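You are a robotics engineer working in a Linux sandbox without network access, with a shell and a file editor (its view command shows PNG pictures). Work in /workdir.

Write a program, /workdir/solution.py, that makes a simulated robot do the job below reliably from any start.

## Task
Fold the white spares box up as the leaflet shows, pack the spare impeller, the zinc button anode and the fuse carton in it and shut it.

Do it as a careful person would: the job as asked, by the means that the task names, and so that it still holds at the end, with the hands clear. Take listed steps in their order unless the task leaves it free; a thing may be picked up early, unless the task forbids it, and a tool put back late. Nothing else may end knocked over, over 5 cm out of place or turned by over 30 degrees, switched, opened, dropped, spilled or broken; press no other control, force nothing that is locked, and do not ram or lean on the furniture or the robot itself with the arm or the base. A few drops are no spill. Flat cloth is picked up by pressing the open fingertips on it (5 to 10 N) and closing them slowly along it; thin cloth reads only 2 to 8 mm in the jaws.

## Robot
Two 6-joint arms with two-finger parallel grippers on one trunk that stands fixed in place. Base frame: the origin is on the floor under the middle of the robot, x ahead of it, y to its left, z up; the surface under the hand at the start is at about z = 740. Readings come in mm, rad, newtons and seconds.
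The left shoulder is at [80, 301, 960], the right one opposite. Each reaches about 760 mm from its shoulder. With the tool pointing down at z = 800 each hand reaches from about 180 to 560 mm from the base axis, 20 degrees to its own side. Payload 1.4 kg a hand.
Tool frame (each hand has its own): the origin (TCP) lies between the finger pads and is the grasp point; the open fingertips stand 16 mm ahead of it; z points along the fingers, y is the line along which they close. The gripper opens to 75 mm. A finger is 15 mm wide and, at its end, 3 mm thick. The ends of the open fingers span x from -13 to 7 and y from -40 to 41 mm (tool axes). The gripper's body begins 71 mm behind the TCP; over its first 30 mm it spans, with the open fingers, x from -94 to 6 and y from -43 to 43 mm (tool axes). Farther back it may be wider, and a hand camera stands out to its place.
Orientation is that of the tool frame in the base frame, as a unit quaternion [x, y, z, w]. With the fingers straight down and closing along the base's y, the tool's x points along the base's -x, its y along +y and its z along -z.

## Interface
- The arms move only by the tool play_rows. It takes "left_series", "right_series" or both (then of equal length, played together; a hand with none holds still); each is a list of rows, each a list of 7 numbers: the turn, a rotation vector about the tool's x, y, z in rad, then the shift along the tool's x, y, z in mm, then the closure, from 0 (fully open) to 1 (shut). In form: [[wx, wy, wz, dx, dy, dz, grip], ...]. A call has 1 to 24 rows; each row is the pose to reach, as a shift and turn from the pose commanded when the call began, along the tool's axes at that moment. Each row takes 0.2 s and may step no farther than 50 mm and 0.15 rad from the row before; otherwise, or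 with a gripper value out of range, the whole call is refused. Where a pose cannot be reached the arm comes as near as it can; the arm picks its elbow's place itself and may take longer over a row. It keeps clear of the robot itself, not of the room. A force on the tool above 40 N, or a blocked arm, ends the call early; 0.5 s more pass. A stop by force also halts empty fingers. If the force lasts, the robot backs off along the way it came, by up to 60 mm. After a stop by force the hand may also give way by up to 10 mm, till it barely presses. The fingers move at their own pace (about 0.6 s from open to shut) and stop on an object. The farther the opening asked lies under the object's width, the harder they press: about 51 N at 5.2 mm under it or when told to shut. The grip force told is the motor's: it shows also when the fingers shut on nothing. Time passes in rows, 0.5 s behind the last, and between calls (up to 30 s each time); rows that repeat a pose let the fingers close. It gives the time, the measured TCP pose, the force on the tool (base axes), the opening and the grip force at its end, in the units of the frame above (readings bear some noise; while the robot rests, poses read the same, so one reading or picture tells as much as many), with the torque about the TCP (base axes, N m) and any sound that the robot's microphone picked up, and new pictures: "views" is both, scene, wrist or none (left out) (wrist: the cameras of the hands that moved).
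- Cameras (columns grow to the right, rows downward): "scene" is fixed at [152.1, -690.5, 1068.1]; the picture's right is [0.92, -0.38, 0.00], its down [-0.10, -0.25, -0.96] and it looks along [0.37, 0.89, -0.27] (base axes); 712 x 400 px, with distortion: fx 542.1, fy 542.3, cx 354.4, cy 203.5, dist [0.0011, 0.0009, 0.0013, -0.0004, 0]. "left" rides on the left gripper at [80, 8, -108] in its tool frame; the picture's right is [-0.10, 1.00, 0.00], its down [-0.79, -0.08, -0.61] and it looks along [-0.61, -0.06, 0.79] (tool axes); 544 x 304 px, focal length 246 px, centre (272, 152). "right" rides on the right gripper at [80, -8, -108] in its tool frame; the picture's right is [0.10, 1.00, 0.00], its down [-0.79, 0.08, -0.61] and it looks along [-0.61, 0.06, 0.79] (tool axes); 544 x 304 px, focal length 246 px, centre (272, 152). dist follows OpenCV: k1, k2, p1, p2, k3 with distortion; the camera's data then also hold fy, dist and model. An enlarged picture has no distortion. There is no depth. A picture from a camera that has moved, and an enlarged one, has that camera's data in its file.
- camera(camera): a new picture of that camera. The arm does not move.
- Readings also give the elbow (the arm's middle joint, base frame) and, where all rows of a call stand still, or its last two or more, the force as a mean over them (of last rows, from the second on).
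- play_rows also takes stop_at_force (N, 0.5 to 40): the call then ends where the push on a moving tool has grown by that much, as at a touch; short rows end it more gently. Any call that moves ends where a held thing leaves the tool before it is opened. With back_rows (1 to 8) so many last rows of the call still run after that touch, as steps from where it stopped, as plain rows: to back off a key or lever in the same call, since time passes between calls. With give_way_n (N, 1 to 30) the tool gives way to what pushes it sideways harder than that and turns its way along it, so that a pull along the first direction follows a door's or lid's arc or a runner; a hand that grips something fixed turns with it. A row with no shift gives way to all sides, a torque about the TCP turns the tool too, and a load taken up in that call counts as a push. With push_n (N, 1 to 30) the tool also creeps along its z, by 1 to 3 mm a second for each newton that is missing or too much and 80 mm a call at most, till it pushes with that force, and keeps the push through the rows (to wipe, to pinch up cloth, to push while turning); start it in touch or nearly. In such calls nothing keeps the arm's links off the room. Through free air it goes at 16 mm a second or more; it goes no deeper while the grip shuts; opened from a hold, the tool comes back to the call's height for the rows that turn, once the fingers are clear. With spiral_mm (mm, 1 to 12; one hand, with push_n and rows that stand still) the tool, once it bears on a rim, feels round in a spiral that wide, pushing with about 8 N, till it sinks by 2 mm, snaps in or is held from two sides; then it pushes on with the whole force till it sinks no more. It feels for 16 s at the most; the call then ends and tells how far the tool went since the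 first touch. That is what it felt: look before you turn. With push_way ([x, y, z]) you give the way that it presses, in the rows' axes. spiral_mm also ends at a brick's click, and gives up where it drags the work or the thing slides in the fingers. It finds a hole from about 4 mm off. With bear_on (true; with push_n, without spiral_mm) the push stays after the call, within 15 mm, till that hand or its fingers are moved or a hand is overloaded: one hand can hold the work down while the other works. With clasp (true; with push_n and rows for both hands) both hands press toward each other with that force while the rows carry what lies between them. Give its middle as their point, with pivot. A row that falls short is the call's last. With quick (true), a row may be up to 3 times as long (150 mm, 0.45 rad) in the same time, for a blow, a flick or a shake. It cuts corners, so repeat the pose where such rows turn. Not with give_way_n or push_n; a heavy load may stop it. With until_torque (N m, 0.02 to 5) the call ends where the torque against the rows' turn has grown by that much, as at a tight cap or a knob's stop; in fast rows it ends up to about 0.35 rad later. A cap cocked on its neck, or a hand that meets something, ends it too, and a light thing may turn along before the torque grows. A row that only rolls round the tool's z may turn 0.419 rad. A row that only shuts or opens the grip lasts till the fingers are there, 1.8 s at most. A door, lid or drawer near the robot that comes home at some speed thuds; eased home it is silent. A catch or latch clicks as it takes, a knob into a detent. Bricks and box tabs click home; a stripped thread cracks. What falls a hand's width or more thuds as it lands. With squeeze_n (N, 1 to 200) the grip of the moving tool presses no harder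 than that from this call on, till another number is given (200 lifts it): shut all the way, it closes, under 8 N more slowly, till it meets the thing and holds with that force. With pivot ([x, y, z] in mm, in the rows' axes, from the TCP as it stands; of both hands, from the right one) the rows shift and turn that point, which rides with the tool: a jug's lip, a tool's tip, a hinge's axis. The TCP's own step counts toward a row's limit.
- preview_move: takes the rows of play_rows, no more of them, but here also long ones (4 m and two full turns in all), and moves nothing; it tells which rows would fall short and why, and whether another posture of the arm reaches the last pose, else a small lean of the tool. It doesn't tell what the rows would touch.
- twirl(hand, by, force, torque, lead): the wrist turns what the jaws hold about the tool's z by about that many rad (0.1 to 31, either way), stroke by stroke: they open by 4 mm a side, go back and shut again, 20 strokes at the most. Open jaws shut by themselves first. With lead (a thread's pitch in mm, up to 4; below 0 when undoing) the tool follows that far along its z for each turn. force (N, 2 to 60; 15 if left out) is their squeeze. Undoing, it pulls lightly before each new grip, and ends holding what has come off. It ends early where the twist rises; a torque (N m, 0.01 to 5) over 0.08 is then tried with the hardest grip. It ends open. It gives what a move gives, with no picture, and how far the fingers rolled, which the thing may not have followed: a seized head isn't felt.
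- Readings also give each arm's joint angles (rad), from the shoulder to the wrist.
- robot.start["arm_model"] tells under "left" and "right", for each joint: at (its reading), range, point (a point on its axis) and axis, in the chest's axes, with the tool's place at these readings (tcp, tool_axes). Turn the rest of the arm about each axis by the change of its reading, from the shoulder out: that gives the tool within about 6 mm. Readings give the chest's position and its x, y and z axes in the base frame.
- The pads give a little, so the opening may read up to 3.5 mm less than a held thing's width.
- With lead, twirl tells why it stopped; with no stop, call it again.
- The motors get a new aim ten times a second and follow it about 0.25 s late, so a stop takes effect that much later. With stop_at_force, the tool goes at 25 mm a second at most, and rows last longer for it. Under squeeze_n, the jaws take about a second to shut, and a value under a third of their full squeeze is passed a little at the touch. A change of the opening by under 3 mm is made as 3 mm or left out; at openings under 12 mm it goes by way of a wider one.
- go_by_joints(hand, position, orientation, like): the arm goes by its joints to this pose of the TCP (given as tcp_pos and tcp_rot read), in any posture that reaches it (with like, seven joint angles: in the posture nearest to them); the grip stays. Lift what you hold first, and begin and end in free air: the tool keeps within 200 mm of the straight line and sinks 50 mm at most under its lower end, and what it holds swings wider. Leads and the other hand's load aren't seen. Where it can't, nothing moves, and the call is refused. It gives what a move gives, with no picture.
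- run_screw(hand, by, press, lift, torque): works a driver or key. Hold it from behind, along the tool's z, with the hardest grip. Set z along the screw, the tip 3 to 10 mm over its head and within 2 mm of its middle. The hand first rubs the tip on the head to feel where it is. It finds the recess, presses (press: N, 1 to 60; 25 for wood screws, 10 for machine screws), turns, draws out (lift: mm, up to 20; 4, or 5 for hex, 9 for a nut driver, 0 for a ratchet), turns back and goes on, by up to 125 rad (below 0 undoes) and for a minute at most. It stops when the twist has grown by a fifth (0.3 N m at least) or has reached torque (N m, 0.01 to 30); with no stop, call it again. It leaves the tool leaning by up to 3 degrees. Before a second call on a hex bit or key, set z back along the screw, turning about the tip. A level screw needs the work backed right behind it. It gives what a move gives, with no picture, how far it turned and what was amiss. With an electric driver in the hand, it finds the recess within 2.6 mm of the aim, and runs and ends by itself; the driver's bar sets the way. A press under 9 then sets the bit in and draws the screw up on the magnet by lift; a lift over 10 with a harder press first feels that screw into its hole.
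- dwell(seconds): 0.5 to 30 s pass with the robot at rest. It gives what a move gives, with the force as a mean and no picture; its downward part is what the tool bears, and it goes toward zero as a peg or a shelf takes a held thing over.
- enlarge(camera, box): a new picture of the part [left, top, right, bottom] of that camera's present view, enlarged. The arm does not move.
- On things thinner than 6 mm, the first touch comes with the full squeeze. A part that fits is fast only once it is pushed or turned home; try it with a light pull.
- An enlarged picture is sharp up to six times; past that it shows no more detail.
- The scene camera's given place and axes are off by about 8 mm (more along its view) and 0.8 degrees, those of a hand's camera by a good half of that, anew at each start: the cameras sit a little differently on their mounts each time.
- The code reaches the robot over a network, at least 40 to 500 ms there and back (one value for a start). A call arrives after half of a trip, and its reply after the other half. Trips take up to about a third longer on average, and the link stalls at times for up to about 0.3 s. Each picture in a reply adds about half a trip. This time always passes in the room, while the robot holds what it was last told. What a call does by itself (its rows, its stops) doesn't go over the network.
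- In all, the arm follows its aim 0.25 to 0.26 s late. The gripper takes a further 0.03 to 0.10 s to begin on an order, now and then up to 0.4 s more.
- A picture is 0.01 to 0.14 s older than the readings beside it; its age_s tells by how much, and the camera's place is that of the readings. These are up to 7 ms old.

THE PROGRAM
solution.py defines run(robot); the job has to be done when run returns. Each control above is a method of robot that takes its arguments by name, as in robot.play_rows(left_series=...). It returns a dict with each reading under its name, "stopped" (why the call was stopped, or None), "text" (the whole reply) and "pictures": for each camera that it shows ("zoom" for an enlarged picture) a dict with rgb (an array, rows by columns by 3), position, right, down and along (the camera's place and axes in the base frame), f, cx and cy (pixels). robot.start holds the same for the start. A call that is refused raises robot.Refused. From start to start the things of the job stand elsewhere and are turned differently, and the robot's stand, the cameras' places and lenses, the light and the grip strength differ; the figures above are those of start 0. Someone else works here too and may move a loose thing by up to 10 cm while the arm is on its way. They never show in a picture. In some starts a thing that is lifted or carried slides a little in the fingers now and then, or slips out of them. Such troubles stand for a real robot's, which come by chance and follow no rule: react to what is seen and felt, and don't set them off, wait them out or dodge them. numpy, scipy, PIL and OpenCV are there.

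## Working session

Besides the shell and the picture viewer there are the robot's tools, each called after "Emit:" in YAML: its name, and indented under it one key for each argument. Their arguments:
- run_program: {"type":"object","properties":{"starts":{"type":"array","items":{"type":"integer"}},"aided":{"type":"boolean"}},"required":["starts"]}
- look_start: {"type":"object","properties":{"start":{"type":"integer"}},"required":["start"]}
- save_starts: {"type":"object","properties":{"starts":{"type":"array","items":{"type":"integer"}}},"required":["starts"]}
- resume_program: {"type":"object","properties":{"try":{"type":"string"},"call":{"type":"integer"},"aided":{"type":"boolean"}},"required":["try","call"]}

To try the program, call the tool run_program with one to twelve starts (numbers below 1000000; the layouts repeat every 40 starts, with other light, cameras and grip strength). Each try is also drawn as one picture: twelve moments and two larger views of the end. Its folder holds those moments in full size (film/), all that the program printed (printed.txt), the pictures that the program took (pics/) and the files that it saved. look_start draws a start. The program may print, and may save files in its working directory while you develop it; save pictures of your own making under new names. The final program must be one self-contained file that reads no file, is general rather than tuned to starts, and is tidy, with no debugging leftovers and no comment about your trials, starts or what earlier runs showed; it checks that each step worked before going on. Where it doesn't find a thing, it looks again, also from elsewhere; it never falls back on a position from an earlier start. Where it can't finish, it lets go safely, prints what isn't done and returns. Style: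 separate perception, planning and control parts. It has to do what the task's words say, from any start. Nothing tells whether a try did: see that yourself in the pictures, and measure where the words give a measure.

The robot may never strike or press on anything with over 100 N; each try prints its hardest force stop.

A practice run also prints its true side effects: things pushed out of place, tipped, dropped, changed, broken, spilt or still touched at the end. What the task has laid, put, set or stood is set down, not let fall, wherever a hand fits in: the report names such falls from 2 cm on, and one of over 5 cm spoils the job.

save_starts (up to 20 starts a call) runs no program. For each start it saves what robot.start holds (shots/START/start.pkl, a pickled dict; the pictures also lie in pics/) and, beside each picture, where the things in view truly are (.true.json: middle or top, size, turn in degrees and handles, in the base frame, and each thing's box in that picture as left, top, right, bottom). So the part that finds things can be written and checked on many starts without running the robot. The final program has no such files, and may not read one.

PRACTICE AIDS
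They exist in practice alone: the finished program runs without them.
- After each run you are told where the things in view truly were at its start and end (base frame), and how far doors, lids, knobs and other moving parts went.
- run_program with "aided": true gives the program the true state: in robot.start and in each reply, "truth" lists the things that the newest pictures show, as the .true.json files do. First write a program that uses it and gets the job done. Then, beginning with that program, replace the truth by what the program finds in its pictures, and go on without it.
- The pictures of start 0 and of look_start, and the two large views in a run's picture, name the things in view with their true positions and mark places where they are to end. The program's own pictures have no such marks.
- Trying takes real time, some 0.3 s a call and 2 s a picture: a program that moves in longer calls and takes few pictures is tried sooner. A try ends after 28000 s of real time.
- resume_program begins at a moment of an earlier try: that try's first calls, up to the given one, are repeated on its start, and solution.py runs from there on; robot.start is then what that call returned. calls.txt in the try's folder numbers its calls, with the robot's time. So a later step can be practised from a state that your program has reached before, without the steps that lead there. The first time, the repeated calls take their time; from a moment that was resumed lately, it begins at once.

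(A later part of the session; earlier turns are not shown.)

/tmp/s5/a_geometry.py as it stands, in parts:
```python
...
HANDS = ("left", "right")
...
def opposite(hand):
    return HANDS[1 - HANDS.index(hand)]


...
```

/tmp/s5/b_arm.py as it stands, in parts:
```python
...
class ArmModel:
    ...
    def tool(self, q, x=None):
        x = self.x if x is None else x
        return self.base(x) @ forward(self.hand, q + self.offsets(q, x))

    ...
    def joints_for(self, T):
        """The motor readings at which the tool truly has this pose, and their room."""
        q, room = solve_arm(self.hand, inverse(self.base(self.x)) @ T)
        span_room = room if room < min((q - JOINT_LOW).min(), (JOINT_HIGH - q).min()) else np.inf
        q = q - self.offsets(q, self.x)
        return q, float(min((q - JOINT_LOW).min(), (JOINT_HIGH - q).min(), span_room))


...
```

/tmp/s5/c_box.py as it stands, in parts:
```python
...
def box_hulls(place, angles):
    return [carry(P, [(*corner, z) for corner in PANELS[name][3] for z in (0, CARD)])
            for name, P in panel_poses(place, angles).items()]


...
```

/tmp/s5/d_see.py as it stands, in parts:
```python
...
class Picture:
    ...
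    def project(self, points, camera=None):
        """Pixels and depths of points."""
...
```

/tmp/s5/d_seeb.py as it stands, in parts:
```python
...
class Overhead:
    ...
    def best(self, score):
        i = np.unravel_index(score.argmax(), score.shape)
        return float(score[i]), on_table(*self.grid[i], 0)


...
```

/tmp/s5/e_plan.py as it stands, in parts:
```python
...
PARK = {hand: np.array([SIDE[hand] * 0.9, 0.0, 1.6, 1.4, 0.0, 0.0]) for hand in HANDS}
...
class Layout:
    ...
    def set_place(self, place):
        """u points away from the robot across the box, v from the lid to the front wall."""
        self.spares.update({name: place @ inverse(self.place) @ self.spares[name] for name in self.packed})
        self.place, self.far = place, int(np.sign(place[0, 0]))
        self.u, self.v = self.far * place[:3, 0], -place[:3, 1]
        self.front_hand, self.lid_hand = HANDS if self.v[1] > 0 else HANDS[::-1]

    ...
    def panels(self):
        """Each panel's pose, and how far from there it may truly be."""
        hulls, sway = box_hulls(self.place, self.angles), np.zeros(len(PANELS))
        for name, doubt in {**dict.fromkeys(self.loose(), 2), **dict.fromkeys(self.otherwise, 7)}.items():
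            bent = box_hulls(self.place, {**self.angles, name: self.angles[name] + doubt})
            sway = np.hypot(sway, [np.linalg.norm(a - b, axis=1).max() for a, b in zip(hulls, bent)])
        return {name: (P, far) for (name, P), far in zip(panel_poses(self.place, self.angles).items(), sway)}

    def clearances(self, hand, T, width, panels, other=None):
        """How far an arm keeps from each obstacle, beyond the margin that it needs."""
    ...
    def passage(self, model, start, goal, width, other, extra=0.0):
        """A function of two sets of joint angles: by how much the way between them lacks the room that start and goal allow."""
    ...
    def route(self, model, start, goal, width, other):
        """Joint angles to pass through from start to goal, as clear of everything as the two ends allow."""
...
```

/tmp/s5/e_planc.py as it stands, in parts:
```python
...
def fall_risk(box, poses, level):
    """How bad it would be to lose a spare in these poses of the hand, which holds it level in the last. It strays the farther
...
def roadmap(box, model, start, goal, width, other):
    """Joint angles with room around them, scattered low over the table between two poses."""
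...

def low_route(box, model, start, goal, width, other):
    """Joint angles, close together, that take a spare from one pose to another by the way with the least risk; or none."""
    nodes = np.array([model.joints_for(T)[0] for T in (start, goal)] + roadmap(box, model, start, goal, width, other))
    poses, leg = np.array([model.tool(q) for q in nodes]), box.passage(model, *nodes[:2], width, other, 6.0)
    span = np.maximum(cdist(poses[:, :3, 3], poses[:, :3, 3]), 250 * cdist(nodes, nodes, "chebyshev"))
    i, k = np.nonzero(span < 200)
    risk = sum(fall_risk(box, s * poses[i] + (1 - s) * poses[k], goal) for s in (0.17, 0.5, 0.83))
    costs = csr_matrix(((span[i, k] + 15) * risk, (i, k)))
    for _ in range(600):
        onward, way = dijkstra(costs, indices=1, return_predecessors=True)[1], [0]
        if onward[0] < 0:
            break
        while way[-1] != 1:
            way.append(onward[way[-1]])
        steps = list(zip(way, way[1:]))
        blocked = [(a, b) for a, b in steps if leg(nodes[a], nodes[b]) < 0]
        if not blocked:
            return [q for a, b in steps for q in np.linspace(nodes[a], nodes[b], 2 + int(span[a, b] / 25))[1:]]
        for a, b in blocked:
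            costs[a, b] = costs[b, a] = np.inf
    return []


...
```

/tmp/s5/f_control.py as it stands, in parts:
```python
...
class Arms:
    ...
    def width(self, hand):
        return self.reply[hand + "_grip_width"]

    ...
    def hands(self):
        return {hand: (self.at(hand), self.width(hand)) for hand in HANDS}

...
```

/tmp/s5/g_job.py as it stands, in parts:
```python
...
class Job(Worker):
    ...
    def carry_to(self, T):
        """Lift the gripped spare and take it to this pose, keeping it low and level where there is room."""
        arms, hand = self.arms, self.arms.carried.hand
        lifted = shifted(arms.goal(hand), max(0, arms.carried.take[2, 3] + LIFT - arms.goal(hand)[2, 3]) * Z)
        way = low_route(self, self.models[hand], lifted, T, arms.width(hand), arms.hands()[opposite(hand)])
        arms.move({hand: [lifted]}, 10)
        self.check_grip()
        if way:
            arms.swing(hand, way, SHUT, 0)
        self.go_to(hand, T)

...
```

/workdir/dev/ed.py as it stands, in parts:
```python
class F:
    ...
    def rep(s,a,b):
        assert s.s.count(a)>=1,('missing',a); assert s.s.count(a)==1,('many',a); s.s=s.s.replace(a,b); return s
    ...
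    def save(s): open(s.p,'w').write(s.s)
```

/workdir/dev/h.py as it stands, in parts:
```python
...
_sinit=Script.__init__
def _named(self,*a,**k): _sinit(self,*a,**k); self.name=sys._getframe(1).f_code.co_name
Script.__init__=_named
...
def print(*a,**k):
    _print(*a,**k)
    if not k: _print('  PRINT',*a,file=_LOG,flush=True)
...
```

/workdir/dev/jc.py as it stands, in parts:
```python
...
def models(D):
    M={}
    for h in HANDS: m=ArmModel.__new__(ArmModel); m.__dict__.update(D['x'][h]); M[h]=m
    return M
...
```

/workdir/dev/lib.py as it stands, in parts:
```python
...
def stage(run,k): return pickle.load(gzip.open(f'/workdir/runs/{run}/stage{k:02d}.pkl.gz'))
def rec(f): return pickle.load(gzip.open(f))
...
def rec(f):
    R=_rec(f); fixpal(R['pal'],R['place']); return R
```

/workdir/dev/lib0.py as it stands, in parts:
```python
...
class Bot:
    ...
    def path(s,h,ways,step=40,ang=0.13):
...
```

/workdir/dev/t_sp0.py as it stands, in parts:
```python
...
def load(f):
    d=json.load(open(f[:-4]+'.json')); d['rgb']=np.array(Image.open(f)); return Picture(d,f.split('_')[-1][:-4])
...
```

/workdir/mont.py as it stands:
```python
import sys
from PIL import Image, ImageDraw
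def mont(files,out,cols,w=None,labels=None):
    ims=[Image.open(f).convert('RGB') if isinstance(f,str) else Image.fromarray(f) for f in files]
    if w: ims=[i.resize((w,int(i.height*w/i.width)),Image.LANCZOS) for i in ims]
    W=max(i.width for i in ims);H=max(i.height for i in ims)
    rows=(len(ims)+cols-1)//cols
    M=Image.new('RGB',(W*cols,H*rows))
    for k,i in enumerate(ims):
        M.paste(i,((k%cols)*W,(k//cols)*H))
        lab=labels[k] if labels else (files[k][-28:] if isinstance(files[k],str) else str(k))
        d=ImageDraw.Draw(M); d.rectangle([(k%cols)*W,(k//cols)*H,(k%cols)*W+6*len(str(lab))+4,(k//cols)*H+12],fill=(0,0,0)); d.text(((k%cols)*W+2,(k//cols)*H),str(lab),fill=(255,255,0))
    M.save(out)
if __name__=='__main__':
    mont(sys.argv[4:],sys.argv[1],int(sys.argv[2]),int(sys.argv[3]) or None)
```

View /tmp/m1.png

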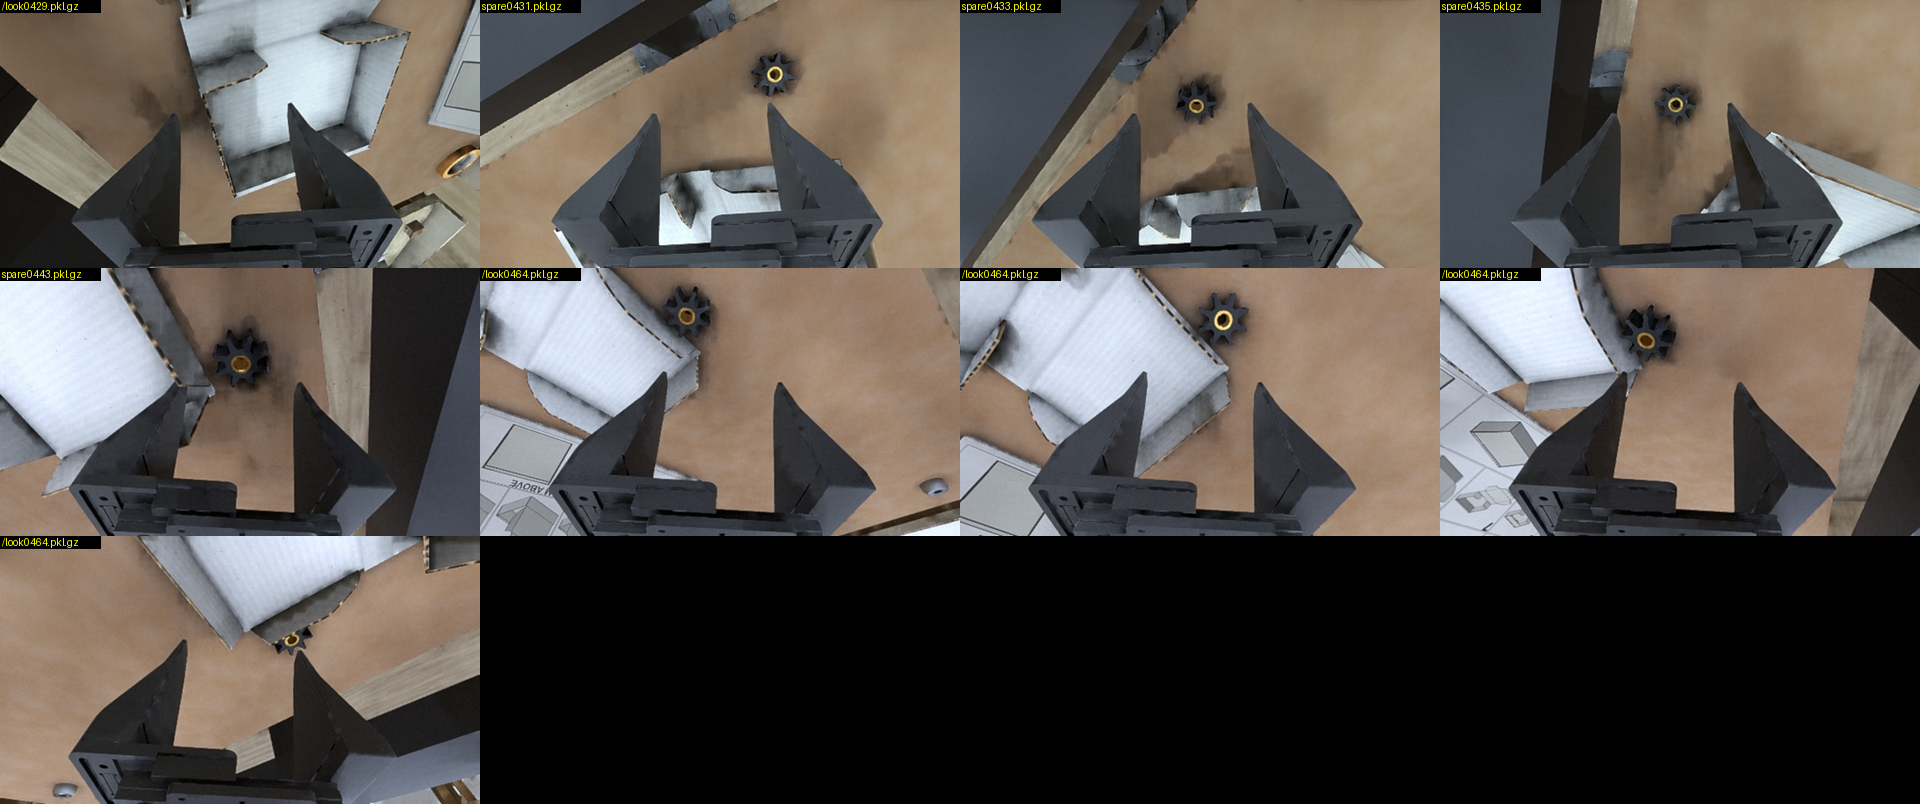

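```bash
cd /workdir; sed -n 1,200p src/e_plan.py; cat dev/slip.py
```

```text
# =============================================================================
# Planning
# =============================================================================

BEAM = (np.array([-100.0, -440.0, 795.0]), np.array([165.0, 440.0, 860.0]))
SHOULDER = 80.0  # the radius of a ball that holds an arm's first joints
PARK = {hand: np.array([SIDE[hand] * 0.9, 0.0, 1.6, 1.4, 0.0, 0.0]) for hand in HANDS}


def make_finger():
    points = []
    for z in (16, 12, 8, 3, -3, -10, -17, -24, -32, -40, -48, -58):
        far = np.interp(-z, [-16, 0, 21, 32, 41, 47], [-6, -19, -40, -56, -75, -95])
        thick = np.interp(-z, [-16, 10, 50], [3, 6, 22.5])
        points += [(x, y, z) for x in np.linspace(far, 6.5, int((6.5 - far) / 9) + 2) for y in (0, thick)]
    return np.array(points)


FINGER = make_finger()
PALM_PARTS = [box_surface((-95, -44, -100), (7, 44, -60), 14), box_surface((-76, -32, -190), (-12, 32, -100), 22),
              box_surface((66, -21, -129), (94, 21, -101), 14), box_surface((-12, -8, -135), (66, 8, -115), 16)]
PALM = np.vstack(PALM_PARTS)


def hand_points(width):
    """Points on the fingers and on the rest of the hand, in the tool's axes."""
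    finger = FINGER + (0, width / 2, 0)
    return np.vstack([finger, finger * (1, -1, 1)]), PALM


# Balls that fill the arm: (link, distance along it, distance off it on the outside of the bend, radius).
ARM_BALLS = np.array([(0, 87, 0, 50), (0, 140, 0, 45), (0, 200, 0, 45), (0, 263, 0, 60), (1, 60, 20, 40), (1, 105, 26, 36), (1, 150, 26, 36),
                      (1, 200, 16, 42), (1, 254, 0, 51), (2, 35, -6, 41), (2, 75, 7, 38), (2, 72, 40, 36), (2, 72, 66, 37)])


def arm_balls(hand, T):
    """Centres and radii of the balls that fill the arm behind the hand."""
    q = solve_arm(hand, T)[0]
    joints, link = arm_chain(hand, q)[0], ARM_BALLS[:, 0]
    along = np.diff(joints, axis=0) / np.array([[UPPER_ARM], [FOREARM], [WRIST]])
    off = np.cross(along, (-np.sin(q[0]), np.cos(q[0]), 0))
    return joints[link] + ARM_BALLS[:, 1:2] * along[link] + ARM_BALLS[:, 2:3] * off[link], ARM_BALLS[:, 3]


def robot_hulls(hands, camera):
    """Point sets whose hulls cover what a camera can see of the robot."""
    ball = box_surface((-1, -1, -1), (1, 1, 1), 1)
    ball /= np.linalg.norm(ball, axis=1)[:, None]
    hulls = [box_surface(*BEAM, 40)]
    for hand, (T, width) in hands.items():
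        finger = FINGER + (0, width / 2, 0)
        parts = [part * (1, side, 1) for side in (1, -1) for part in (finger[finger[:, 2] >= -10], finger[finger[:, 2] <= -10])]
        parts.append(box_surface((-95, -width / 2 - 27, -80), (4, width / 2 + 27, -52), 14))
        hulls += [carry(T, part) for part in parts + PALM_PARTS[:1 if hand == camera else 4]]
        if hand != camera:
            balls = [arm_base(hand) - 100 * Z + 60 * ball] + [centre + (radius + 8) * ball for centre, radius in zip(*arm_balls(hand, T))]
            hulls += [np.vstack(pair) for pair in zip(balls, balls[1:])]
    return hulls


def hands_apart(poses, widths):
    """The least distance between the two arms."""
    clouds = []
    for hand in HANDS:
        points = carry(poses[hand], np.vstack(hand_points(widths[hand]))[::3])
        centres, radii = arm_balls(hand, poses[hand])
        clouds.append((np.vstack([points, centres]), np.r_[np.zeros(len(points)), radii]))
    (a, ra), (b, rb) = clouds
    return float((cdist(a, b) - ra[:, None] - rb).min())


MARGIN = {"beam": 24.0, "table": 10.0, "leaflet": 18.0, "spares": 10.0, "arm": 40.0}


def spare_distance(name, place, points):
    points, hull = carry(inverse(place), points), SPARES[name].hull
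    if name == "carton":
        return box_distance(points, hull.min(0), hull.max(0))
    return np.maximum(np.linalg.norm(points[:, :2], axis=1) - SPARES[name].radius, points[:, 2] - hull[:, 2].max())


def placed(rot, tool_point, at):
    return pose(rot, at - rot @ np.asarray(tool_point, float))


def backed(T, by):
    return shifted(T, -by * T[:3, 2])


def ends(sign):
    return "+" if sign > 0 else "-"


class Layout:
    """Where the box and the things around it are, and the poses that follow from that."""

    def __init__(self, place):
        self.angles, self.leaflet, self.table = dict.fromkeys(CREASES, 0.0), None, None
        self.spares, self.load, self.locked = {}, dict.fromkeys(HANDS, np.zeros((0, 3))), ()
        self.otherwise = {}  # the other angles that the creases worked since the last look may have
        self.packed = set()
        self.set_place(place)

    def set_place(self, place):
        """u points away from the robot across the box, v from the lid to the front wall."""
        self.spares.update({name: place @ inverse(self.place) @ self.spares[name] for name in self.packed})
        self.place, self.far = place, int(np.sign(place[0, 0]))
        self.u, self.v = self.far * place[:3, 0], -place[:3, 1]
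        self.front_hand, self.lid_hand = HANDS if self.v[1] > 0 else HANDS[::-1]

    def spot(self, u, v, z):
        return self.place[:3, 3] + u * self.u + v * self.v + z * Z

    def tilt(self, camera, lean_u=0.0, lean_v=0.0):
        """A tool pointing down with its camera to that side, its top then leant along u and v."""
        return turn(np.cross(Z, self.v), lean_v) @ turn(np.cross(Z, self.u), lean_u) @ axes(-Z, camera)

    def panel(self, name, **changes):
        return panel_poses(self.place, {**self.angles, **changes})[name]

    def flat(self):
        """The poses of the panels that lie on the table."""
        return {name: P for name, P in panel_poses(self.place, self.angles).items() if P[2, 2] > 0.998 and P[2, 3] < TABLE + 20}

    def loose(self):
        """The creases that have been bent and are not locked."""
        return [name for name in CREASES if abs(self.angles[name]) > 3 and name not in self.locked]

    def panels(self):
        """Each panel's pose, and how far from there it may truly be."""
        hulls, sway = box_hulls(self.place, self.angles), np.zeros(len(PANELS))
        for name, doubt in {**dict.fromkeys(self.loose(), 2), **dict.fromkeys(self.otherwise, 7)}.items():
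            bent = box_hulls(self.place, {**self.angles, name: self.angles[name] + doubt})
            sway = np.hypot(sway, [np.linalg.norm(a - b, axis=1).max() for a, b in zip(hulls, bent)])
        return {name: (P, far) for (name, P), far in zip(panel_poses(self.place, self.angles).items(), sway)}

    def clearances(self, hand, T, width, panels, other=None):
        """How far an arm keeps from each obstacle, beyond the margin that it needs."""
        points = carry(T, np.vstack([*hand_points(width), self.load[hand]]))
        centres, radii = arm_balls(hand, T)
        shoulder = np.r_[np.linalg.norm(points - arm_base(hand), axis=1) - SHOULDER, np.full(len(radii), np.inf)]
        points, radii = np.vstack([points, centres]), np.r_[np.zeros(len(points)), radii]
        found = {"beam": np.minimum(box_distance(points, *BEAM), shoulder), "table": points[:, 2] - TABLE}
        if self.leaflet is not None:
            found["leaflet"] = leaflet_distance(self.leaflet, points)
        if self.spares:
            found["spares"] = np.min([spare_distance(name, place, points) for name, place in self.spares.items()], 0)
        found.update({name: panel_distance(name, P, points) - sway for name, (P, sway) in panels.items()})
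        out = {name: float((d - radii).min()) - MARGIN.get(name, 10.0) for name, d in found.items()}
        if other is not None:
            out["arm"] = hands_apart({hand: T, opposite(hand): other[0]}, {hand: width, opposite(hand): other[1]}) - MARGIN["arm"]
        return out

    def passage(self, model, start, goal, width, other, extra=0.0):
        """A function of two sets of joint angles: by how much the way between them lacks the room that start and goal allow."""
        panels, known = self.panels(), {}
        tools = [model.tool(q) for q in (start, goal)]
        at_ends = [self.clearances(model.hand, T, width, panels, other) for T in tools]

        def leg(a, b):
            key = a.tobytes() + b.tobytes()
            if key not in known:
                worst = 0.0
                for q in np.linspace(a, b, 3 + int(np.abs(b - a).max() / 0.07))[1:]:
                    T = model.tool(q)
                    away = [0.15 * gap(T, end)[0] for end in tools]
                    for name, c in self.clearances(model.hand, T, width, panels, other).items():
                        worst = min(worst, c - min(extra, *(e[name] + d - 2 for e, d in zip(at_ends, away))))
                known[key] = worst
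            return known[key]

        return leg

    def route(self, model, start, goal, width, other):
        """Joint angles to pass through from start to goal, as clear of everything as the two ends allow."""
        leg, tools = self.passage(model, start, goal, width, other), [model.tool(q) for q in (start, goal)]

        def stops(T):
            poses = [backed(T, 50), shifted(T, 60 * Z), shifted(backed(T, 40), 60 * Z), shifted(T, 120 * Z)]
            return [[]] + [[q] for q, room in map(model.joints_for, poses) if room > 0]

        def cost(way):
            return sum(np.abs(b - a).max() + 0.2 for a, b in zip(way, way[1:]))

        chance = np.random.default_rng(0)
        middles = [np.clip((start + goal) / 2 + chance.normal([0, -0.25, -0.1, 0, 0, 0], 0.3), JOINT_LOW + 0.05, JOINT_HIGH - 0.05)
                   for _ in range(12)]
        ways = [[start, *a, *m, *b, goal] for a in stops(tools[0]) for b in stops(tools[1])
                for m in [[]] + [[q] for q in middles + [PARK[model.hand]]]]
        best, best_score = None, -np.inf
        for way in sorted(ways, key=cost):
            score = 0.0
            for a, b in zip(way, way[1:]):
                score = min(score, leg(a, b)) if score > best_score else score
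            if score > best_score:
                best, best_score = way, score
            if best_score >= 0:
                break
TRIES=6
_DONE=set(); _RNG=[]
_low_route=low_route
def low_route(j,model,start,goal,width,other):
    if not _RNG: _RNG.append(np.random.default_rng(int(abs(j.leaflet[0,3])*1000)))
    t=time.process_time(); way=_low_route(j,model,start,goal,width,other); name=j.arms.carried.name
    X=np.array([start[:3,3]]+[model.tool(q)[:3,3] for q in way]); length=np.linalg.norm(np.diff(X,axis=0),axis=1).sum()
    log(f"   low_route {name} {len(way)} rows len {length:.0f} top {X[:,2].max()-TABLE:.0f} [{time.process_time()-t:.0f}s]")
    j.arms.fuse=None
    if j.locked and name not in _DONE and (length>450 or _RNG[0].random()<0.3): j.arms.fuse=35+_RNG[0].uniform(0.3,0.95)*length
    if j.locked: _DONE.add(name)
    j.arms.box=(j.place,j.u,j.v); return way
@wrap_method(Arms,'send')
def _slip(old,a,orders,o):
    c=a.carried
    if c and c.hand in orders and a.__dict__.get('fuse') is not None:
        rows=orders[c.hand]; prev=a.goal(c.hand)
        for i,row in enumerate(rows):
            T=a.model[c.hand].tool(row[0]); a.fuse-=gap(prev,T)[0]; prev=T
            if a.fuse<0:
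                a.fuse=None; g=closure(a.width(c.hand)+7); i=min(max(i-1,0),21)
                old(a,{c.hand:rows[:i]+[(*r[:2],g,*r[3:]) for r in (rows[i:]+rows[-1:]*3)[:3]]},o)
                a.move({c.hand:[Aim(a.goal(c.hand),grip=SHUT)]*4})
                P,u,v=a.box; d=(T-P)[:3,3]
                for h in HANDS: a.take_up(h)
                raise Hitch(f'INJECTED {c.name} at {T[:2,3]} uvz {np.array([d@u,d@v,d[2]])}')
    return old(a,orders,o)
@wrap_method(Job,'set_down')
def _clear(old,j,T,place):
    j.arms.fuse=None; old(j,T,place)
```

```bash
cd /workdir; cat > /tmp/a7.py <<'E'
import sys,re; sys.path.insert(0,'/workdir/dev'); sys.path.insert(0,'/workdir')
from lib import *
from mont import mont
R='/workdir/runs/113_start537/'
r=rec(R+'spare0443.pkl.gz'); print(angs if 0 else {k:round(v) for k,v in r['angles'].items()})
l=rec(R+'look0429.pkl.gz'); print({k:round(v) for k,v in l['ang'].items()},l['fresh'])
ims=[]
for f in ('spare0435','spare0443'):
    r=rec(R+f+'.pkl.gz'); p=r['pic']; im=p.rgb.copy()
    for h in box_hulls(r['place'],r['angles']):
        px,d=p.project(h)
        if np.all(np.abs(px)<3000): cv2.polylines(im,[cv2.convexHull(px.astype(np.int32))],True,(255,0,0),1)
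    ims.append(im)
ims.append(cv2.imread(R+'pics/513_right.png')[:,:,::-1].copy())
mont(ims,'/tmp/m1.png',3)
E
python3 /tmp/a7.py; ls runs/113_start537/film
```

```text
{'front': 90, 'top': 90, 'inner': 90, 'back': 28, 'lid': 1, 'flap': 74, 'side+': 90, 'front ear+': 90, 'back ear+': 86, 'wing+': 89, 'side-': 90, 'front ear-': 90, 'back ear-': 85, 'wing-': 92}
{'front': 90, 'top': 89, 'inner': 90, 'back': 30, 'lid': 0, 'flap': 73, 'side+': 89, 'front ear+': 90, 'back ear+': 87, 'wing+': 89, 'side-': 89, 'front ear-': 90, 'back ear-': 87, 'wing-': 90} {'side-', 'top', 'lid', 'back ear+', 'flap', 'back ear-', 'front ear-', 'front', 'back', 'wing-', 'inner'}
00_0s.png
01_49s.png
02_91s.png
03_157s.png
04_248s.png
05_406s.png
06_574s.png
07_801s.png
08_995s.png
09_1227s.png
10_1437s.png
11_1754s.png
```

View /tmp/m1.png

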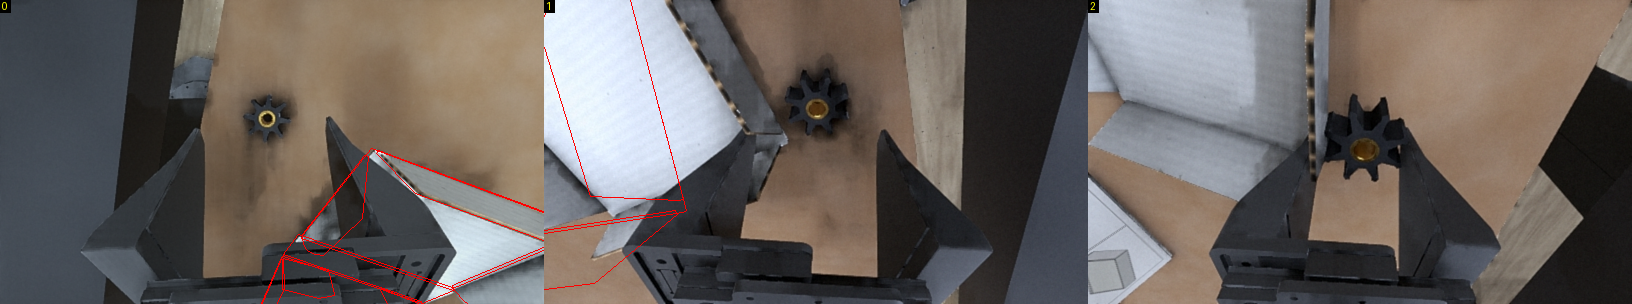

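```bash
cd /workdir; cat > /tmp/a8.py <<'E'
import sys,re; sys.path.insert(0,'/workdir/dev'); sys.path.insert(0,'/workdir')
from lib import *
R='/workdir/runs/113_start537/'
j,_,_=stage('113_start537',15)
r=rec(R+'spare0435.pkl.gz'); j.set_place(r['place']); j.angles=r['angles']; j.spares=r['spares']; j.otherwise={}
S={c:(H,o) for c,H,o in pickle.load(open(R+'sent.pkl','rb'))}
def show(hand,qa,qb,other):
    m=j.models[hand]; way=j.route(m,qa,qb,75,other); print(hand,'way',len(way)); P=j.panels()
    pts=[qa]+list(way)
    for a,b in zip(pts,pts[1:]):
        print('  leg',a,b)
        for q in np.linspace(a,b,25)[1:]:
            T=m.tool(q); c=j.clearances(hand,T,75,P,other); k=min(c,key=c.get)
            if c[k]<12: print('     ',T[:3,3].round(),T[:3,2].round(2),k,round(c[k],1))
L=j.models['left']; Rr=j.models['right']
show('left',L.joints_for(S[434][0]['left'][1])[0],PARK['left'],(Rr.tool(PARK['right']),75))
show('right',PARK['right'],Rr.joints_for(S[438][0]['right'][1])[0],(L.tool(PARK['left']),75))
for c in range(434,443):
    if c in S: print(c,{h:(S[c][0][h][0][:3,3].round(),S[c][0][h][1][:3,3].round()) for h in HANDS})
E
python3 /tmp/a8.py; grep -h "glance" runs/1{03,06,11,13}_*/log.txt | awk '{print $4}' | sort -n | tail -8 | tr '\n' ' '; grep -h "glance" runs/1{03,06,11,13}_*/log.txt | wc -l;  grep "glance" runs/1{03,06,11,13}_*/log.txt | awk '$5>2'; grep -n "def swing" -A22 src/*.py | cut -d- -f3-
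```

```text
left way 1
  leg [-0.88  0.54  1.67  1.33  0.15  0.38] [0.9 0.  1.6 1.4 0.  0. ]
      [270. 142. 893.] [-0.16  0.37 -0.92] flap 2.1
      [281. 155. 899.] [-0.17  0.34 -0.92] flap 7.3
right way 2
  leg [-0.9  0.   1.6  1.4  0.   0. ] [ 0.39  0.36  0.79  1.1  -0.13  0.05]
  leg [ 0.39  0.36  0.79  1.1  -0.13  0.05] [ 1.14  1.17  0.62  1.36  0.02 -0.03]
      [360.  96. 922.] [ 0.19  0.18 -0.97] flap 7.7
      [330. 110. 892.] [ 0.13  0.14 -0.98] flap 4.4
      [315. 116. 878.] [ 0.1   0.11 -0.99] flap -8.0
      [299. 121. 864.] [ 0.07  0.09 -0.99] wing- -18.1
      [283. 125. 850.] [ 0.05  0.06 -1.  ] wing- -10.8
      [267. 127. 836.] [ 0.02  0.03 -1.  ] lid -0.0
      [251. 129. 822.] [ 0.  0. -1.] lid 3.9
434 {'left': (array([258., 129., 887.]), array([258., 129., 887.])), 'right': (array([ 218., -504., 1039.]), array([ 218., -504., 1039.]))}
436 {'left': (array([ 224.,  496., 1034.]), array([ 224.,  495., 1034.])), 'right': (array([ 218., -504., 1039.]), array([ 218., -504., 1039.]))}
437 {'left': (array([ 224.,  495., 1035.]), array([ 224.,  495., 1034.])), 'right': (array([ 495., -131., 1185.]), array([ 495., -135., 1182.]))}
438 {'left': (array([ 224.,  496., 1035.]), array([ 224.,  495., 1034.])), 'right': (array([249., 132., 822.]), array([251., 129., 822.]))}
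440 {'left': (array([ 224.,  496., 1035.]), array([ 224.,  495., 1034.])), 'right': (array([249., 131., 821.]), array([251., 129., 822.]))}
441 {'left': (array([ 224.,  496., 1035.]), array([ 224.,  495., 1034.])), 'right': (array([251., 128., 821.]), array([251., 129., 822.]))}
442 {'left': (array([ 224.,  496., 1035.]), array([ 224.,  495., 1034.])), 'right': (array([250., 128., 820.]), array([251., 129., 822.]))}
5.00 6.01 6.53 6.92 7.52 8.30 9.15 9.91 160
runs/103_start409/log.txt:  glance 479 mis 3.08 [39.9  7.9]
runs/103_start416/log.txt:  glance 486 mis 9.15 [27.1  7. ]
runs/103_start417/log.txt:  glance 448 mis 6.53 [41.5  1.7]
runs/103_start421/log.txt:  glance 569 mis 7.52 [41.8  3.3]
runs/103_start422/log.txt:  glance 484 mis 3.10 [51.6 11.8]
runs/103_start429/log.txt:  glance 554 mis 8.30 [2.6 9.7]
runs/106_start457/log.txt:  glance 500 mis 9.91 [13.4  2.4]
runs/111_start489/log.txt:  glance 498 mis 6.92 [29.2  6.3]
runs/111_start501/log.txt:  glance 609 mis 6.01 [32.7 11.4]
runs/113_start523/log.txt:  glance 517 mis 2.71 [6.4 3.6]
runs/113_start537/log.txt:  glance 454 mis 5.00 [156.9  39.7]
runs/113_start541/log.txt:  glance 535 mis 4.55 [1.1 0.7]
src/f_control.py:157:    def swing(self, hand, route, grip, still=3):
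        """Go through a list of joint angles, straight in the joints, and come to rest."""
        self.play({hand: [(q, NO_PUSH, grip) for q in route + route[-1:] * still]})
        if hand in self.adrift:
            self.anchor(hand)

    def ease(self, hand):
        """Lessen a lasting push, if it reads near the force at which the robot stops."""
        over = np.linalg.norm(self.reply[hand + "_wrist_force"]) - FIRM
        if over > 1 and self.push[hand].any():
            self.play({hand: [(self.wanted[hand], self.push[hand] * max(0.5, 1 - over / FIRM), self.grip[hand])] * 2})

    def wait(self, seconds):
        self.reply = self.robot.dwell(seconds=seconds)

    def settle(self, *hands, within=1.0, tries=3):
        """Trim the orders until the tools in free air truly are where they should be; a straight arm does not answer to that."""
        for _ in range(tries):
            off = [h for h in hands if gap(self.at(h), self.goal(h))[0] > within and not stretched(self.wanted[h])]
            if not off:
                return
            for hand in off:
                self.trim[hand] = np.clip(self.trim[hand] + 0.9 * (self.wanted[hand] - self.joints(hand)), -0.03, 0.03)
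```

```bash
cd /workdir; sed -n 198,204p src/e_plan.py; cat dev/mock2.py; sed -n 244,300p src/e_planc.py >/dev/null; grep -n "\.route(" src/*.py
```

```text
                best, best_score = way, score
            if best_score >= 0:
                break
        return best[1:]

    def blank_views(self, model, seed):
        """Joint angles, varied in every joint, from which the hand's camera looks at the flat blank."""
"""kinematic dry run with true perception: python3 dev/mock2.py LAYOUT..."""
import sys,pickle,os,json,time,numpy as np
os.makedirs('/tmp/mock',exist_ok=True); os.chdir('/tmp/mock'); sys.path.insert(0,'/workdir/dev')
from lib import *
from lib import _G
L=pickle.load(open('/workdir/layouts.pkl','rb'))
REAL=pickle.load(open('/workdir/real.pkl','rb')) if os.path.exists('/workdir/real.pkl') else {}
class Refused(Exception): pass
class M:
    Refused=Refused
    def __init__(m,st): m.start=st; m.r=dict(st); m.aim={h:forward(h,joints_read(h,st)) for h in HANDS}; m.calls=0; m.w=None
    def put(m,h,T):
        q,room=solve_arm(h,T); sg=SIDE[h]; m.aim[h]=T
        m.r[h+'_joint angles']=[-sg*q[0],q[1],0,q[2],q[3],np.pi/2+sg*q[4],-sg*q[5]]; return room,q
    def play_rows(m,**k):
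        m.r=dict(m.r,stopped=None,text=''); m.calls+=1
        for h in HANDS:
            rows=k.get(h+'_series')
            if rows:
                A=m.aim[h]; prev=A; assert len(rows)<=24
                for r in rows:
                    T=A@pose(spin(r[:3]),r[3:6]); d,a=gap(prev,T); prev=T
                    assert d<50 and a<8.59
                    m.put(h,T)
                m.r[h+'_grip_width']=75*(1-rows[-1][6])
        return m.r
    def dwell(m,seconds): return m.r
FULL=os.environ.get('FULL'); NOTE={}; CUR=['']
def note(k,v):
    k=CUR[0]+':'+k
    if v<NOTE.get(k,1e9): NOTE[k]=round(v)
_play=Arms.play
def play(a,series,**o):
    j=J[0]
    for h,rows in series.items():
        g=opposite(h)
        for i,(q,push,grip) in enumerate(rows):
            if i%3 and i<len(rows)-1: continue
            oth=a.model[g].tool(series[g][min(i,len(series[g])-1)][0]) if g in series else a.goal(g)
            c=j.clearances(h,a.model[h].tool(q),75*(1-grip),{},(oth,a.width(g))); c.pop('table'); c.pop('spares',0)
            c['joint']=np.degrees(min((q-JOINT_LOW).min(),(JOINT_HIGH-q).min()))
            for k,v in c.items():
                if v<(-8 if k=='arm' else -2): note(k,v)
    _play(a,series,**o)
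Arms.play=play; Arms.settle=lambda *a,**k:None
J=[None]
class MJ(Job):
    def survey(j,again):
        j.calibration=Calibration(j.models); d=L[j.s]; j.arms.play({h:[(PARK[h],NO_PUSH,OPEN)] for h in HANDS}); j.set_place(d['B'])
        if j.s in REAL: j.leaflet,j.table,j.spares=REAL[j.s][0],Table(*REAL[j.s][1]),dict(REAL[j.s][2])
        else:
            j.leaflet=d['L']; j.table=Table(*d['o'][:3]); T=things(j.s)
            for k,n in {'spare impeller':'impeller','zinc button anode':'anode','fuse carton':'carton'}.items(): j.spares[n]=on_table(*T[k]['centre'][:2],T[k].get('yaw',0))
        j.bench=Bench(j.place); j.bench.votes['all']+=5; j.bench.votes['table']+=5
        j.sites=plan_sites(j,j.models)
    def calibrate(j,*a): pass
    def look(j,hands,subject=(),doubt=1):
        h=hands[0]; j.otherwise={}
        if opposite(h) not in j.busy: j.park(opposite(h))
        q=j.box_view(j.models[h],j.arms.hands(),subject,[]) if FULL else j.plain_view(j.models[h],j.place[:3,3],320,j.arms.hands()[opposite(h)])
        if q is None: note('noview',0)
        else: j.travel(h,q)
        j.seen=True
    def photograph(j,c): return type("P",(),{"pose":j.arms.at(c)@j.models[c].mount,"shows_table":lambda s,p:np.zeros(len(p),bool)})()
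    def feel_table(j,h,T): j.arms.move({h:[T]}); return 0.0
    def holds_spare(j): return True
    def see_spares(j,p,*x): return list(j.spares)
    def check_grip(j,*a): pass
    def box_picture(j,h): return None
    def travel(j,h,q,grip=None):
        Job.travel(j,h,q,grip)
    def perform(j,s):
        s.strokes=[k._replace(reads=None) for k in s.strokes]; Job.perform(j,s); j.arms.clicks+=1
    def set_aside(j,name,taken):
        a=j.spares[name]; Job.set_aside(j,name,taken); j.moves.append(f"{name[0]}{a[:2,3].round().astype(int)}>{j.spares[name][:2,3].round().astype(int)}".replace(' ',','))
_G['locate_box']=lambda *a:type('F',(),{'misfit':lambda s:9})()
for s in map(int,sys.argv[1:]):
    if L[s]['L'] is None and s not in REAL: print(s,'no leaflet'); continue
    r=M(start(s)); j=MJ(Arms(r)); j.s=s; j.moves=[]; J[0]=j; NOTE.clear(); t=time.time(); res='ok'
    try:
        for k,(what,act) in enumerate(j.stages()): CUR[0]=str(k); j.persist(act)
    except Trouble as e: res=f'TROUBLE {what}: {e}'; print(j.leaflet[:2,3],yaw_of(j.leaflet),{n:(x.place[:2,3],yaw_of(x.place)) for n,x in j.sites.items()},{n:p[:2,3] for n,p in j.spares.items()})
    except KeyError as e: res='nodata'
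    print(s,res,f"{time.time()-t:.0f}s c{r.calls}",' '.join(f"{n[0]}{x.place[0,3]:.0f},{x.place[1,3]:.0f}={x.score:.0f}" for n,x in j.sites.items() if n=='tray' or x.score<8),*j.moves,NOTE,flush=True)
src/g_job.py:24:        arms.swing(hand, self.route(self.models[hand], arms.wanted[hand], q, width, arms.hands()[other]), grip)
```

```bash
cd /workdir; cp -r src /tmp/src_E; python3 - <<'E'
import sys; sys.path.insert(0,'dev')
from ed import F
F('src/e_plan.py').rep('''        """Joint angles to pass through from start to goal, as clear of everything as the two ends allow."""''','''        """Joint angles to pass through from start to goal, as clear of everything as the two ends allow.
        If none of the plain ways has room, a roundabout one is searched for."""''').rep('''                break
        return best[1:]
''','''                break
        return (best_score < -4 and searched_route(self, model, start, goal, width, other, lambda poses: 1.0)) or best[1:]
''').save()
F('src/e_planc.py').rep('''def low_route(box, model, start, goal, width, other):
    """Joint angles, close together, that take a spare from one pose to another by the way with the least risk; or none."""
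    nodes = np.array([model.joints_for(T)[0] for T in (start, goal)] + roadmap(box, model, start, goal, width, other))
    poses, leg = np.array([model.tool(q) for q in nodes]), box.passage(model, *nodes[:2], width, other, 6.0)
''','''def searched_route(box, model, start, goal, width, other, risk):
    """Joint angles, close together, from start to goal by the way with room on which risk(poses) adds up least; or none."""
    nodes = np.array([start, goal] + roadmap(box, model, model.tool(start), model.tool(goal), width, other))
    poses, leg = np.array([model.tool(q) for q in nodes]), box.passage(model, start, goal, width, other, 6.0)
''').rep('''    risk = sum(fall_risk(box, s * poses[i] + (1 - s) * poses[k], goal) for s in (0.17, 0.5, 0.83))
    costs = csr_matrix(((span[i, k] + 15) * risk, (i, k)))
''','''    costs = csr_matrix(((span[i, k] + 15) * sum(risk(s * poses[i] + (1 - s) * poses[k]) for s in (0.17, 0.5, 0.83)), (i, k)))
''').save()
F('src/g_job.py').rep('''        way = low_route(self, self.models[hand], lifted, T, arms.width(hand), arms.hands()[opposite(hand)])
''','''        start, goal = (self.models[hand].joints_for(end)[0] for end in (lifted, T))
        way = searched_route(self, self.models[hand], start, goal, arms.width(hand), arms.hands()[opposite(hand)],
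                             lambda poses: fall_risk(self, poses, T))
''').save()
E
time python3 /tmp/a8.py | grep -v leg | head -20
sed -e 's/^_G\[.locate_box.\]=/_sr=searched_route\ndef sr(box,model,a,b,w,o,risk):\n    t=time.time(); way=_sr(box,model,a,b,w,o,risk); f=sys._getframe(1)\n    if f.f_code.co_name=="route": print("   search",CUR[0],sys._getframe(3).f_code.co_name,round(f.f_locals["best_score"]),"rows",len(way),f"{time.time()-t:.0f}s",model.tool(a)[:3,3].round(),model.tool(b)[:3,3].round(),flush=True)\n    return way\n_G["searched_route"]=lambda *a:sr(*a) if sys._getframe(1).f_code.co_name=="route" else []\n&/' dev/mock2.py | sed 's/_getframe(1)$/_getframe(2)/; s/_getframe(3)/_getframe(4)/' > dev/mock3.py; sed -n '/^_sr/,/^_G\["sea/p' dev/mock3.py
(timeout 170 python3 dev/mock3.py 0 2 4 6 8 10 12 14 16 18 20 22 24 26 28 30 32 34 36 38 > /tmp/o1.txt 2>&1 & timeout 170 python3 dev/mock3.py 29 1 3 5 7 9 11 13 15 17 19 21 23 25 27 31 33 35 37 39 > /tmp/o2.txt 2>&1; wait); cut -c1-170 /tmp/o1.txt /tmp/o2.txt
```

```text
left way 1
      [270. 142. 893.] [-0.16  0.37 -0.92] flap 2.1
      [281. 155. 899.] [-0.17  0.34 -0.92] flap 7.3
right way 32
      [249. 123. 839.] [ 0.01  0.01 -1.  ] beam 11.9
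      [249. 123. 838.] [ 0.01  0.   -1.  ] beam 11.7
      [250. 124. 838.] [ 0.01  0.   -1.  ] beam 11.6
      [250. 124. 837.] [ 0.01  0.   -1.  ] beam 11.4
      [250. 124. 836.] [ 0.01  0.   -1.  ] beam 11.1
      [250. 125. 835.] [ 0.01  0.   -1.  ] lid 10.5
      [250. 125. 834.] [ 0.01  0.   -1.  ] lid 9.9
      [250. 125. 833.] [ 0.01  0.   -1.  ] lid 9.3
      [250. 126. 832.] [ 0.01  0.   -1.  ] lid 8.8
      [250. 126. 832.] [ 0.01  0.   -1.  ] lid 8.3
      [250. 126. 831.] [ 0.01  0.   -1.  ] lid 7.8
      [250. 127. 830.] [ 0.  0. -1.] lid 7.4
      [250. 127. 829.] [ 0.  0. -1.] lid 7.0
      [250. 127. 828.] [ 0.  0. -1.] lid 6.7
      [250. 128. 827.] [ 0.  0. -1.] lid 6.4
      [251. 128. 826.] [ 0.  0. -1.] lid 6.1
_sr=searched_route
def sr(box,model,a,b,w,o,risk):
    t=time.time(); way=_sr(box,model,a,b,w,o,risk); f=sys._getframe(2)
    if f.f_code.co_name=="route": print("   search",CUR[0],sys._getframe(4).f_code.co_name,round(f.f_locals["best_score"]),"rows",len(way),f"{time.time()-t:.0f}s",model.tool(a)[:3,3].round(),model.tool(b)[:3,3].round(),flush=True)
    return way
_G["searched_route"]=lambda *a:sr(*a) if sys._getframe(1).f_code.co_name=="route" else []
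0 ok 18s c244 t386,40=-2 {'3:arm': -24, '3:joint': -4, '4:arm': -36, '5:arm': -30, '6:arm': -14, '7:arm': -20, '8:arm': -11, '9:arm': -25, '10:arm': -9, '11:arm': -36, '1
2 ok 18s c249 t400,40=24 c[,383,-322]>[,520,-380] {'3:arm': -18, '4:arm': -36, '5:arm': -30, '6:arm': -11, '7:arm': -20, '8:arm': -11, '9:arm': -25, '11:arm': -36, '12:ar
4 ok 16s c247 t400,40=24 c[,347,-310]>[,620,-180] {'3:arm': -18, '4:arm': -36, '5:arm': -30, '6:arm': -11, '7:arm': -20, '8:arm': -11, '9:arm': -25, '11:arm': -36, '12:ar
6 ok 19s c269 t386,20=24 a[521,269]>[500,360] c[,259,-348]>[,280,-520] {'3:arm': -16, '4:arm': -36, '5:arm': -30, '6:arm': -11, '7:arm': -20, '8:arm': -11, '9:arm': -25, 
8 ok 18s c259 t400,-20=24 a[499,273]>[400,520] {'3:arm': -15, '4:arm': -30, '5:arm': -36, '6:arm': -11, '7:arm': -25, '8:arm': -11, '9:arm': -20, '11:arm': -36, '12:arm':
10 ok 17s c253 t386,0=24 a[419,272]>[460,360] c[,377,-424]>[,420,-520] {'3:arm': -18, '4:arm': -36, '5:arm': -30, '6:arm': -11, '7:arm': -20, '8:arm': -11, '9:arm': -25, 
12 ok 17s c234 t386,58=23 i[368,318]>[340,460] {'3:arm': -15, '4:arm': -36, '5:arm': -30, '6:arm': -14, '7:arm': -20, '8:arm': -11, '9:arm': -25, '10:arm': -8, '11:arm': 
14 no leaflet
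16 ok 28s c270 t386,-0=24 a[309,388]>[180,580] c[,310,-167]>[540,560] {'3:arm': -18, '4:arm': -30, '5:arm': -36, '6:arm': -11, '7:arm': -25, '8:arm': -11, '9:arm': -20, '
18 ok 16s c246 t400,40=24 c[,312,-291]>[,520,-380] {'3:arm': -18, '4:arm': -36, '5:arm': -30, '6:arm': -11, '7:arm': -20, '8:arm': -11, '9:arm': -25, '11:arm': -36, '12:a
29 ok 26s c294 t376,8=22 i[310,,36]>[,400,-440] a[572,-13]>[560,280] c[,,56,-462]>[,,60,-600] {'3:arm': -19, '4:arm': -30, '5:arm': -36, '6:arm': -11, '7:arm': -25, '8:ar
1 ok 19s c250 t400,40=24 c[,308,-288]>[,520,-340] {'3:arm': -18, '4:arm': -36, '5:arm': -30, '6:arm': -11, '7:arm': -20, '8:arm': -11, '9:arm': -25, '11:arm': -36, '12:ar
3 ok 16s c235 t400,-20=24 {'3:arm': -15, '4:arm': -30, '5:arm': -36, '6:arm': -11, '7:arm': -25, '8:arm': -11, '9:arm': -20, '11:arm': -36, '12:arm': -17}
5 ok 15s c242 t400,40=24 {'3:arm': -18, '4:arm': -36, '5:arm': -30, '6:arm': -11, '7:arm': -20, '8:arm': -11, '9:arm': -25, '11:arm': -36, '12:arm': -17}
7 ok 21s c260 t366,58=8 w382,198=5 a[420,381]>[460,440] c[,283,-278]>[,500,-360] {'3:arm': -16, '4:arm': -36, '5:arm': -34, '6:arm': -37, '7:arm': -20, '8:arm': -11, '9:a
9 ok 16s c245 t386,-0=24 c[,440,-245]>[,460,-360] {'3:arm': -18, '4:arm': -30, '5:arm': -36, '6:arm': -11, '7:arm': -25, '8:arm': -11, '9:arm': -20, '11:arm': -36, '12:ar
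11 ok 17s c251 t378,12=21 c[,384,-401]>[,520,-380] {'3:arm': -20, '4:arm': -36, '5:arm': -30, '6:arm': -11, '7:arm': -20, '8:arm': -11, '9:arm': -25, '11:arm': -36, '12:a
13 ok 21s c266 t418,20=19 c[,466,-264]>[,540,-440] {'3:arm': -18, '4:arm': -36, '5:arm': -30, '6:arm': -11, '7:arm': -20, '8:arm': -11, '9:arm': -25, '11:arm': -36, '12:a
real	0m13.373s
user	0m13.327s
sys	0m0.153s
```

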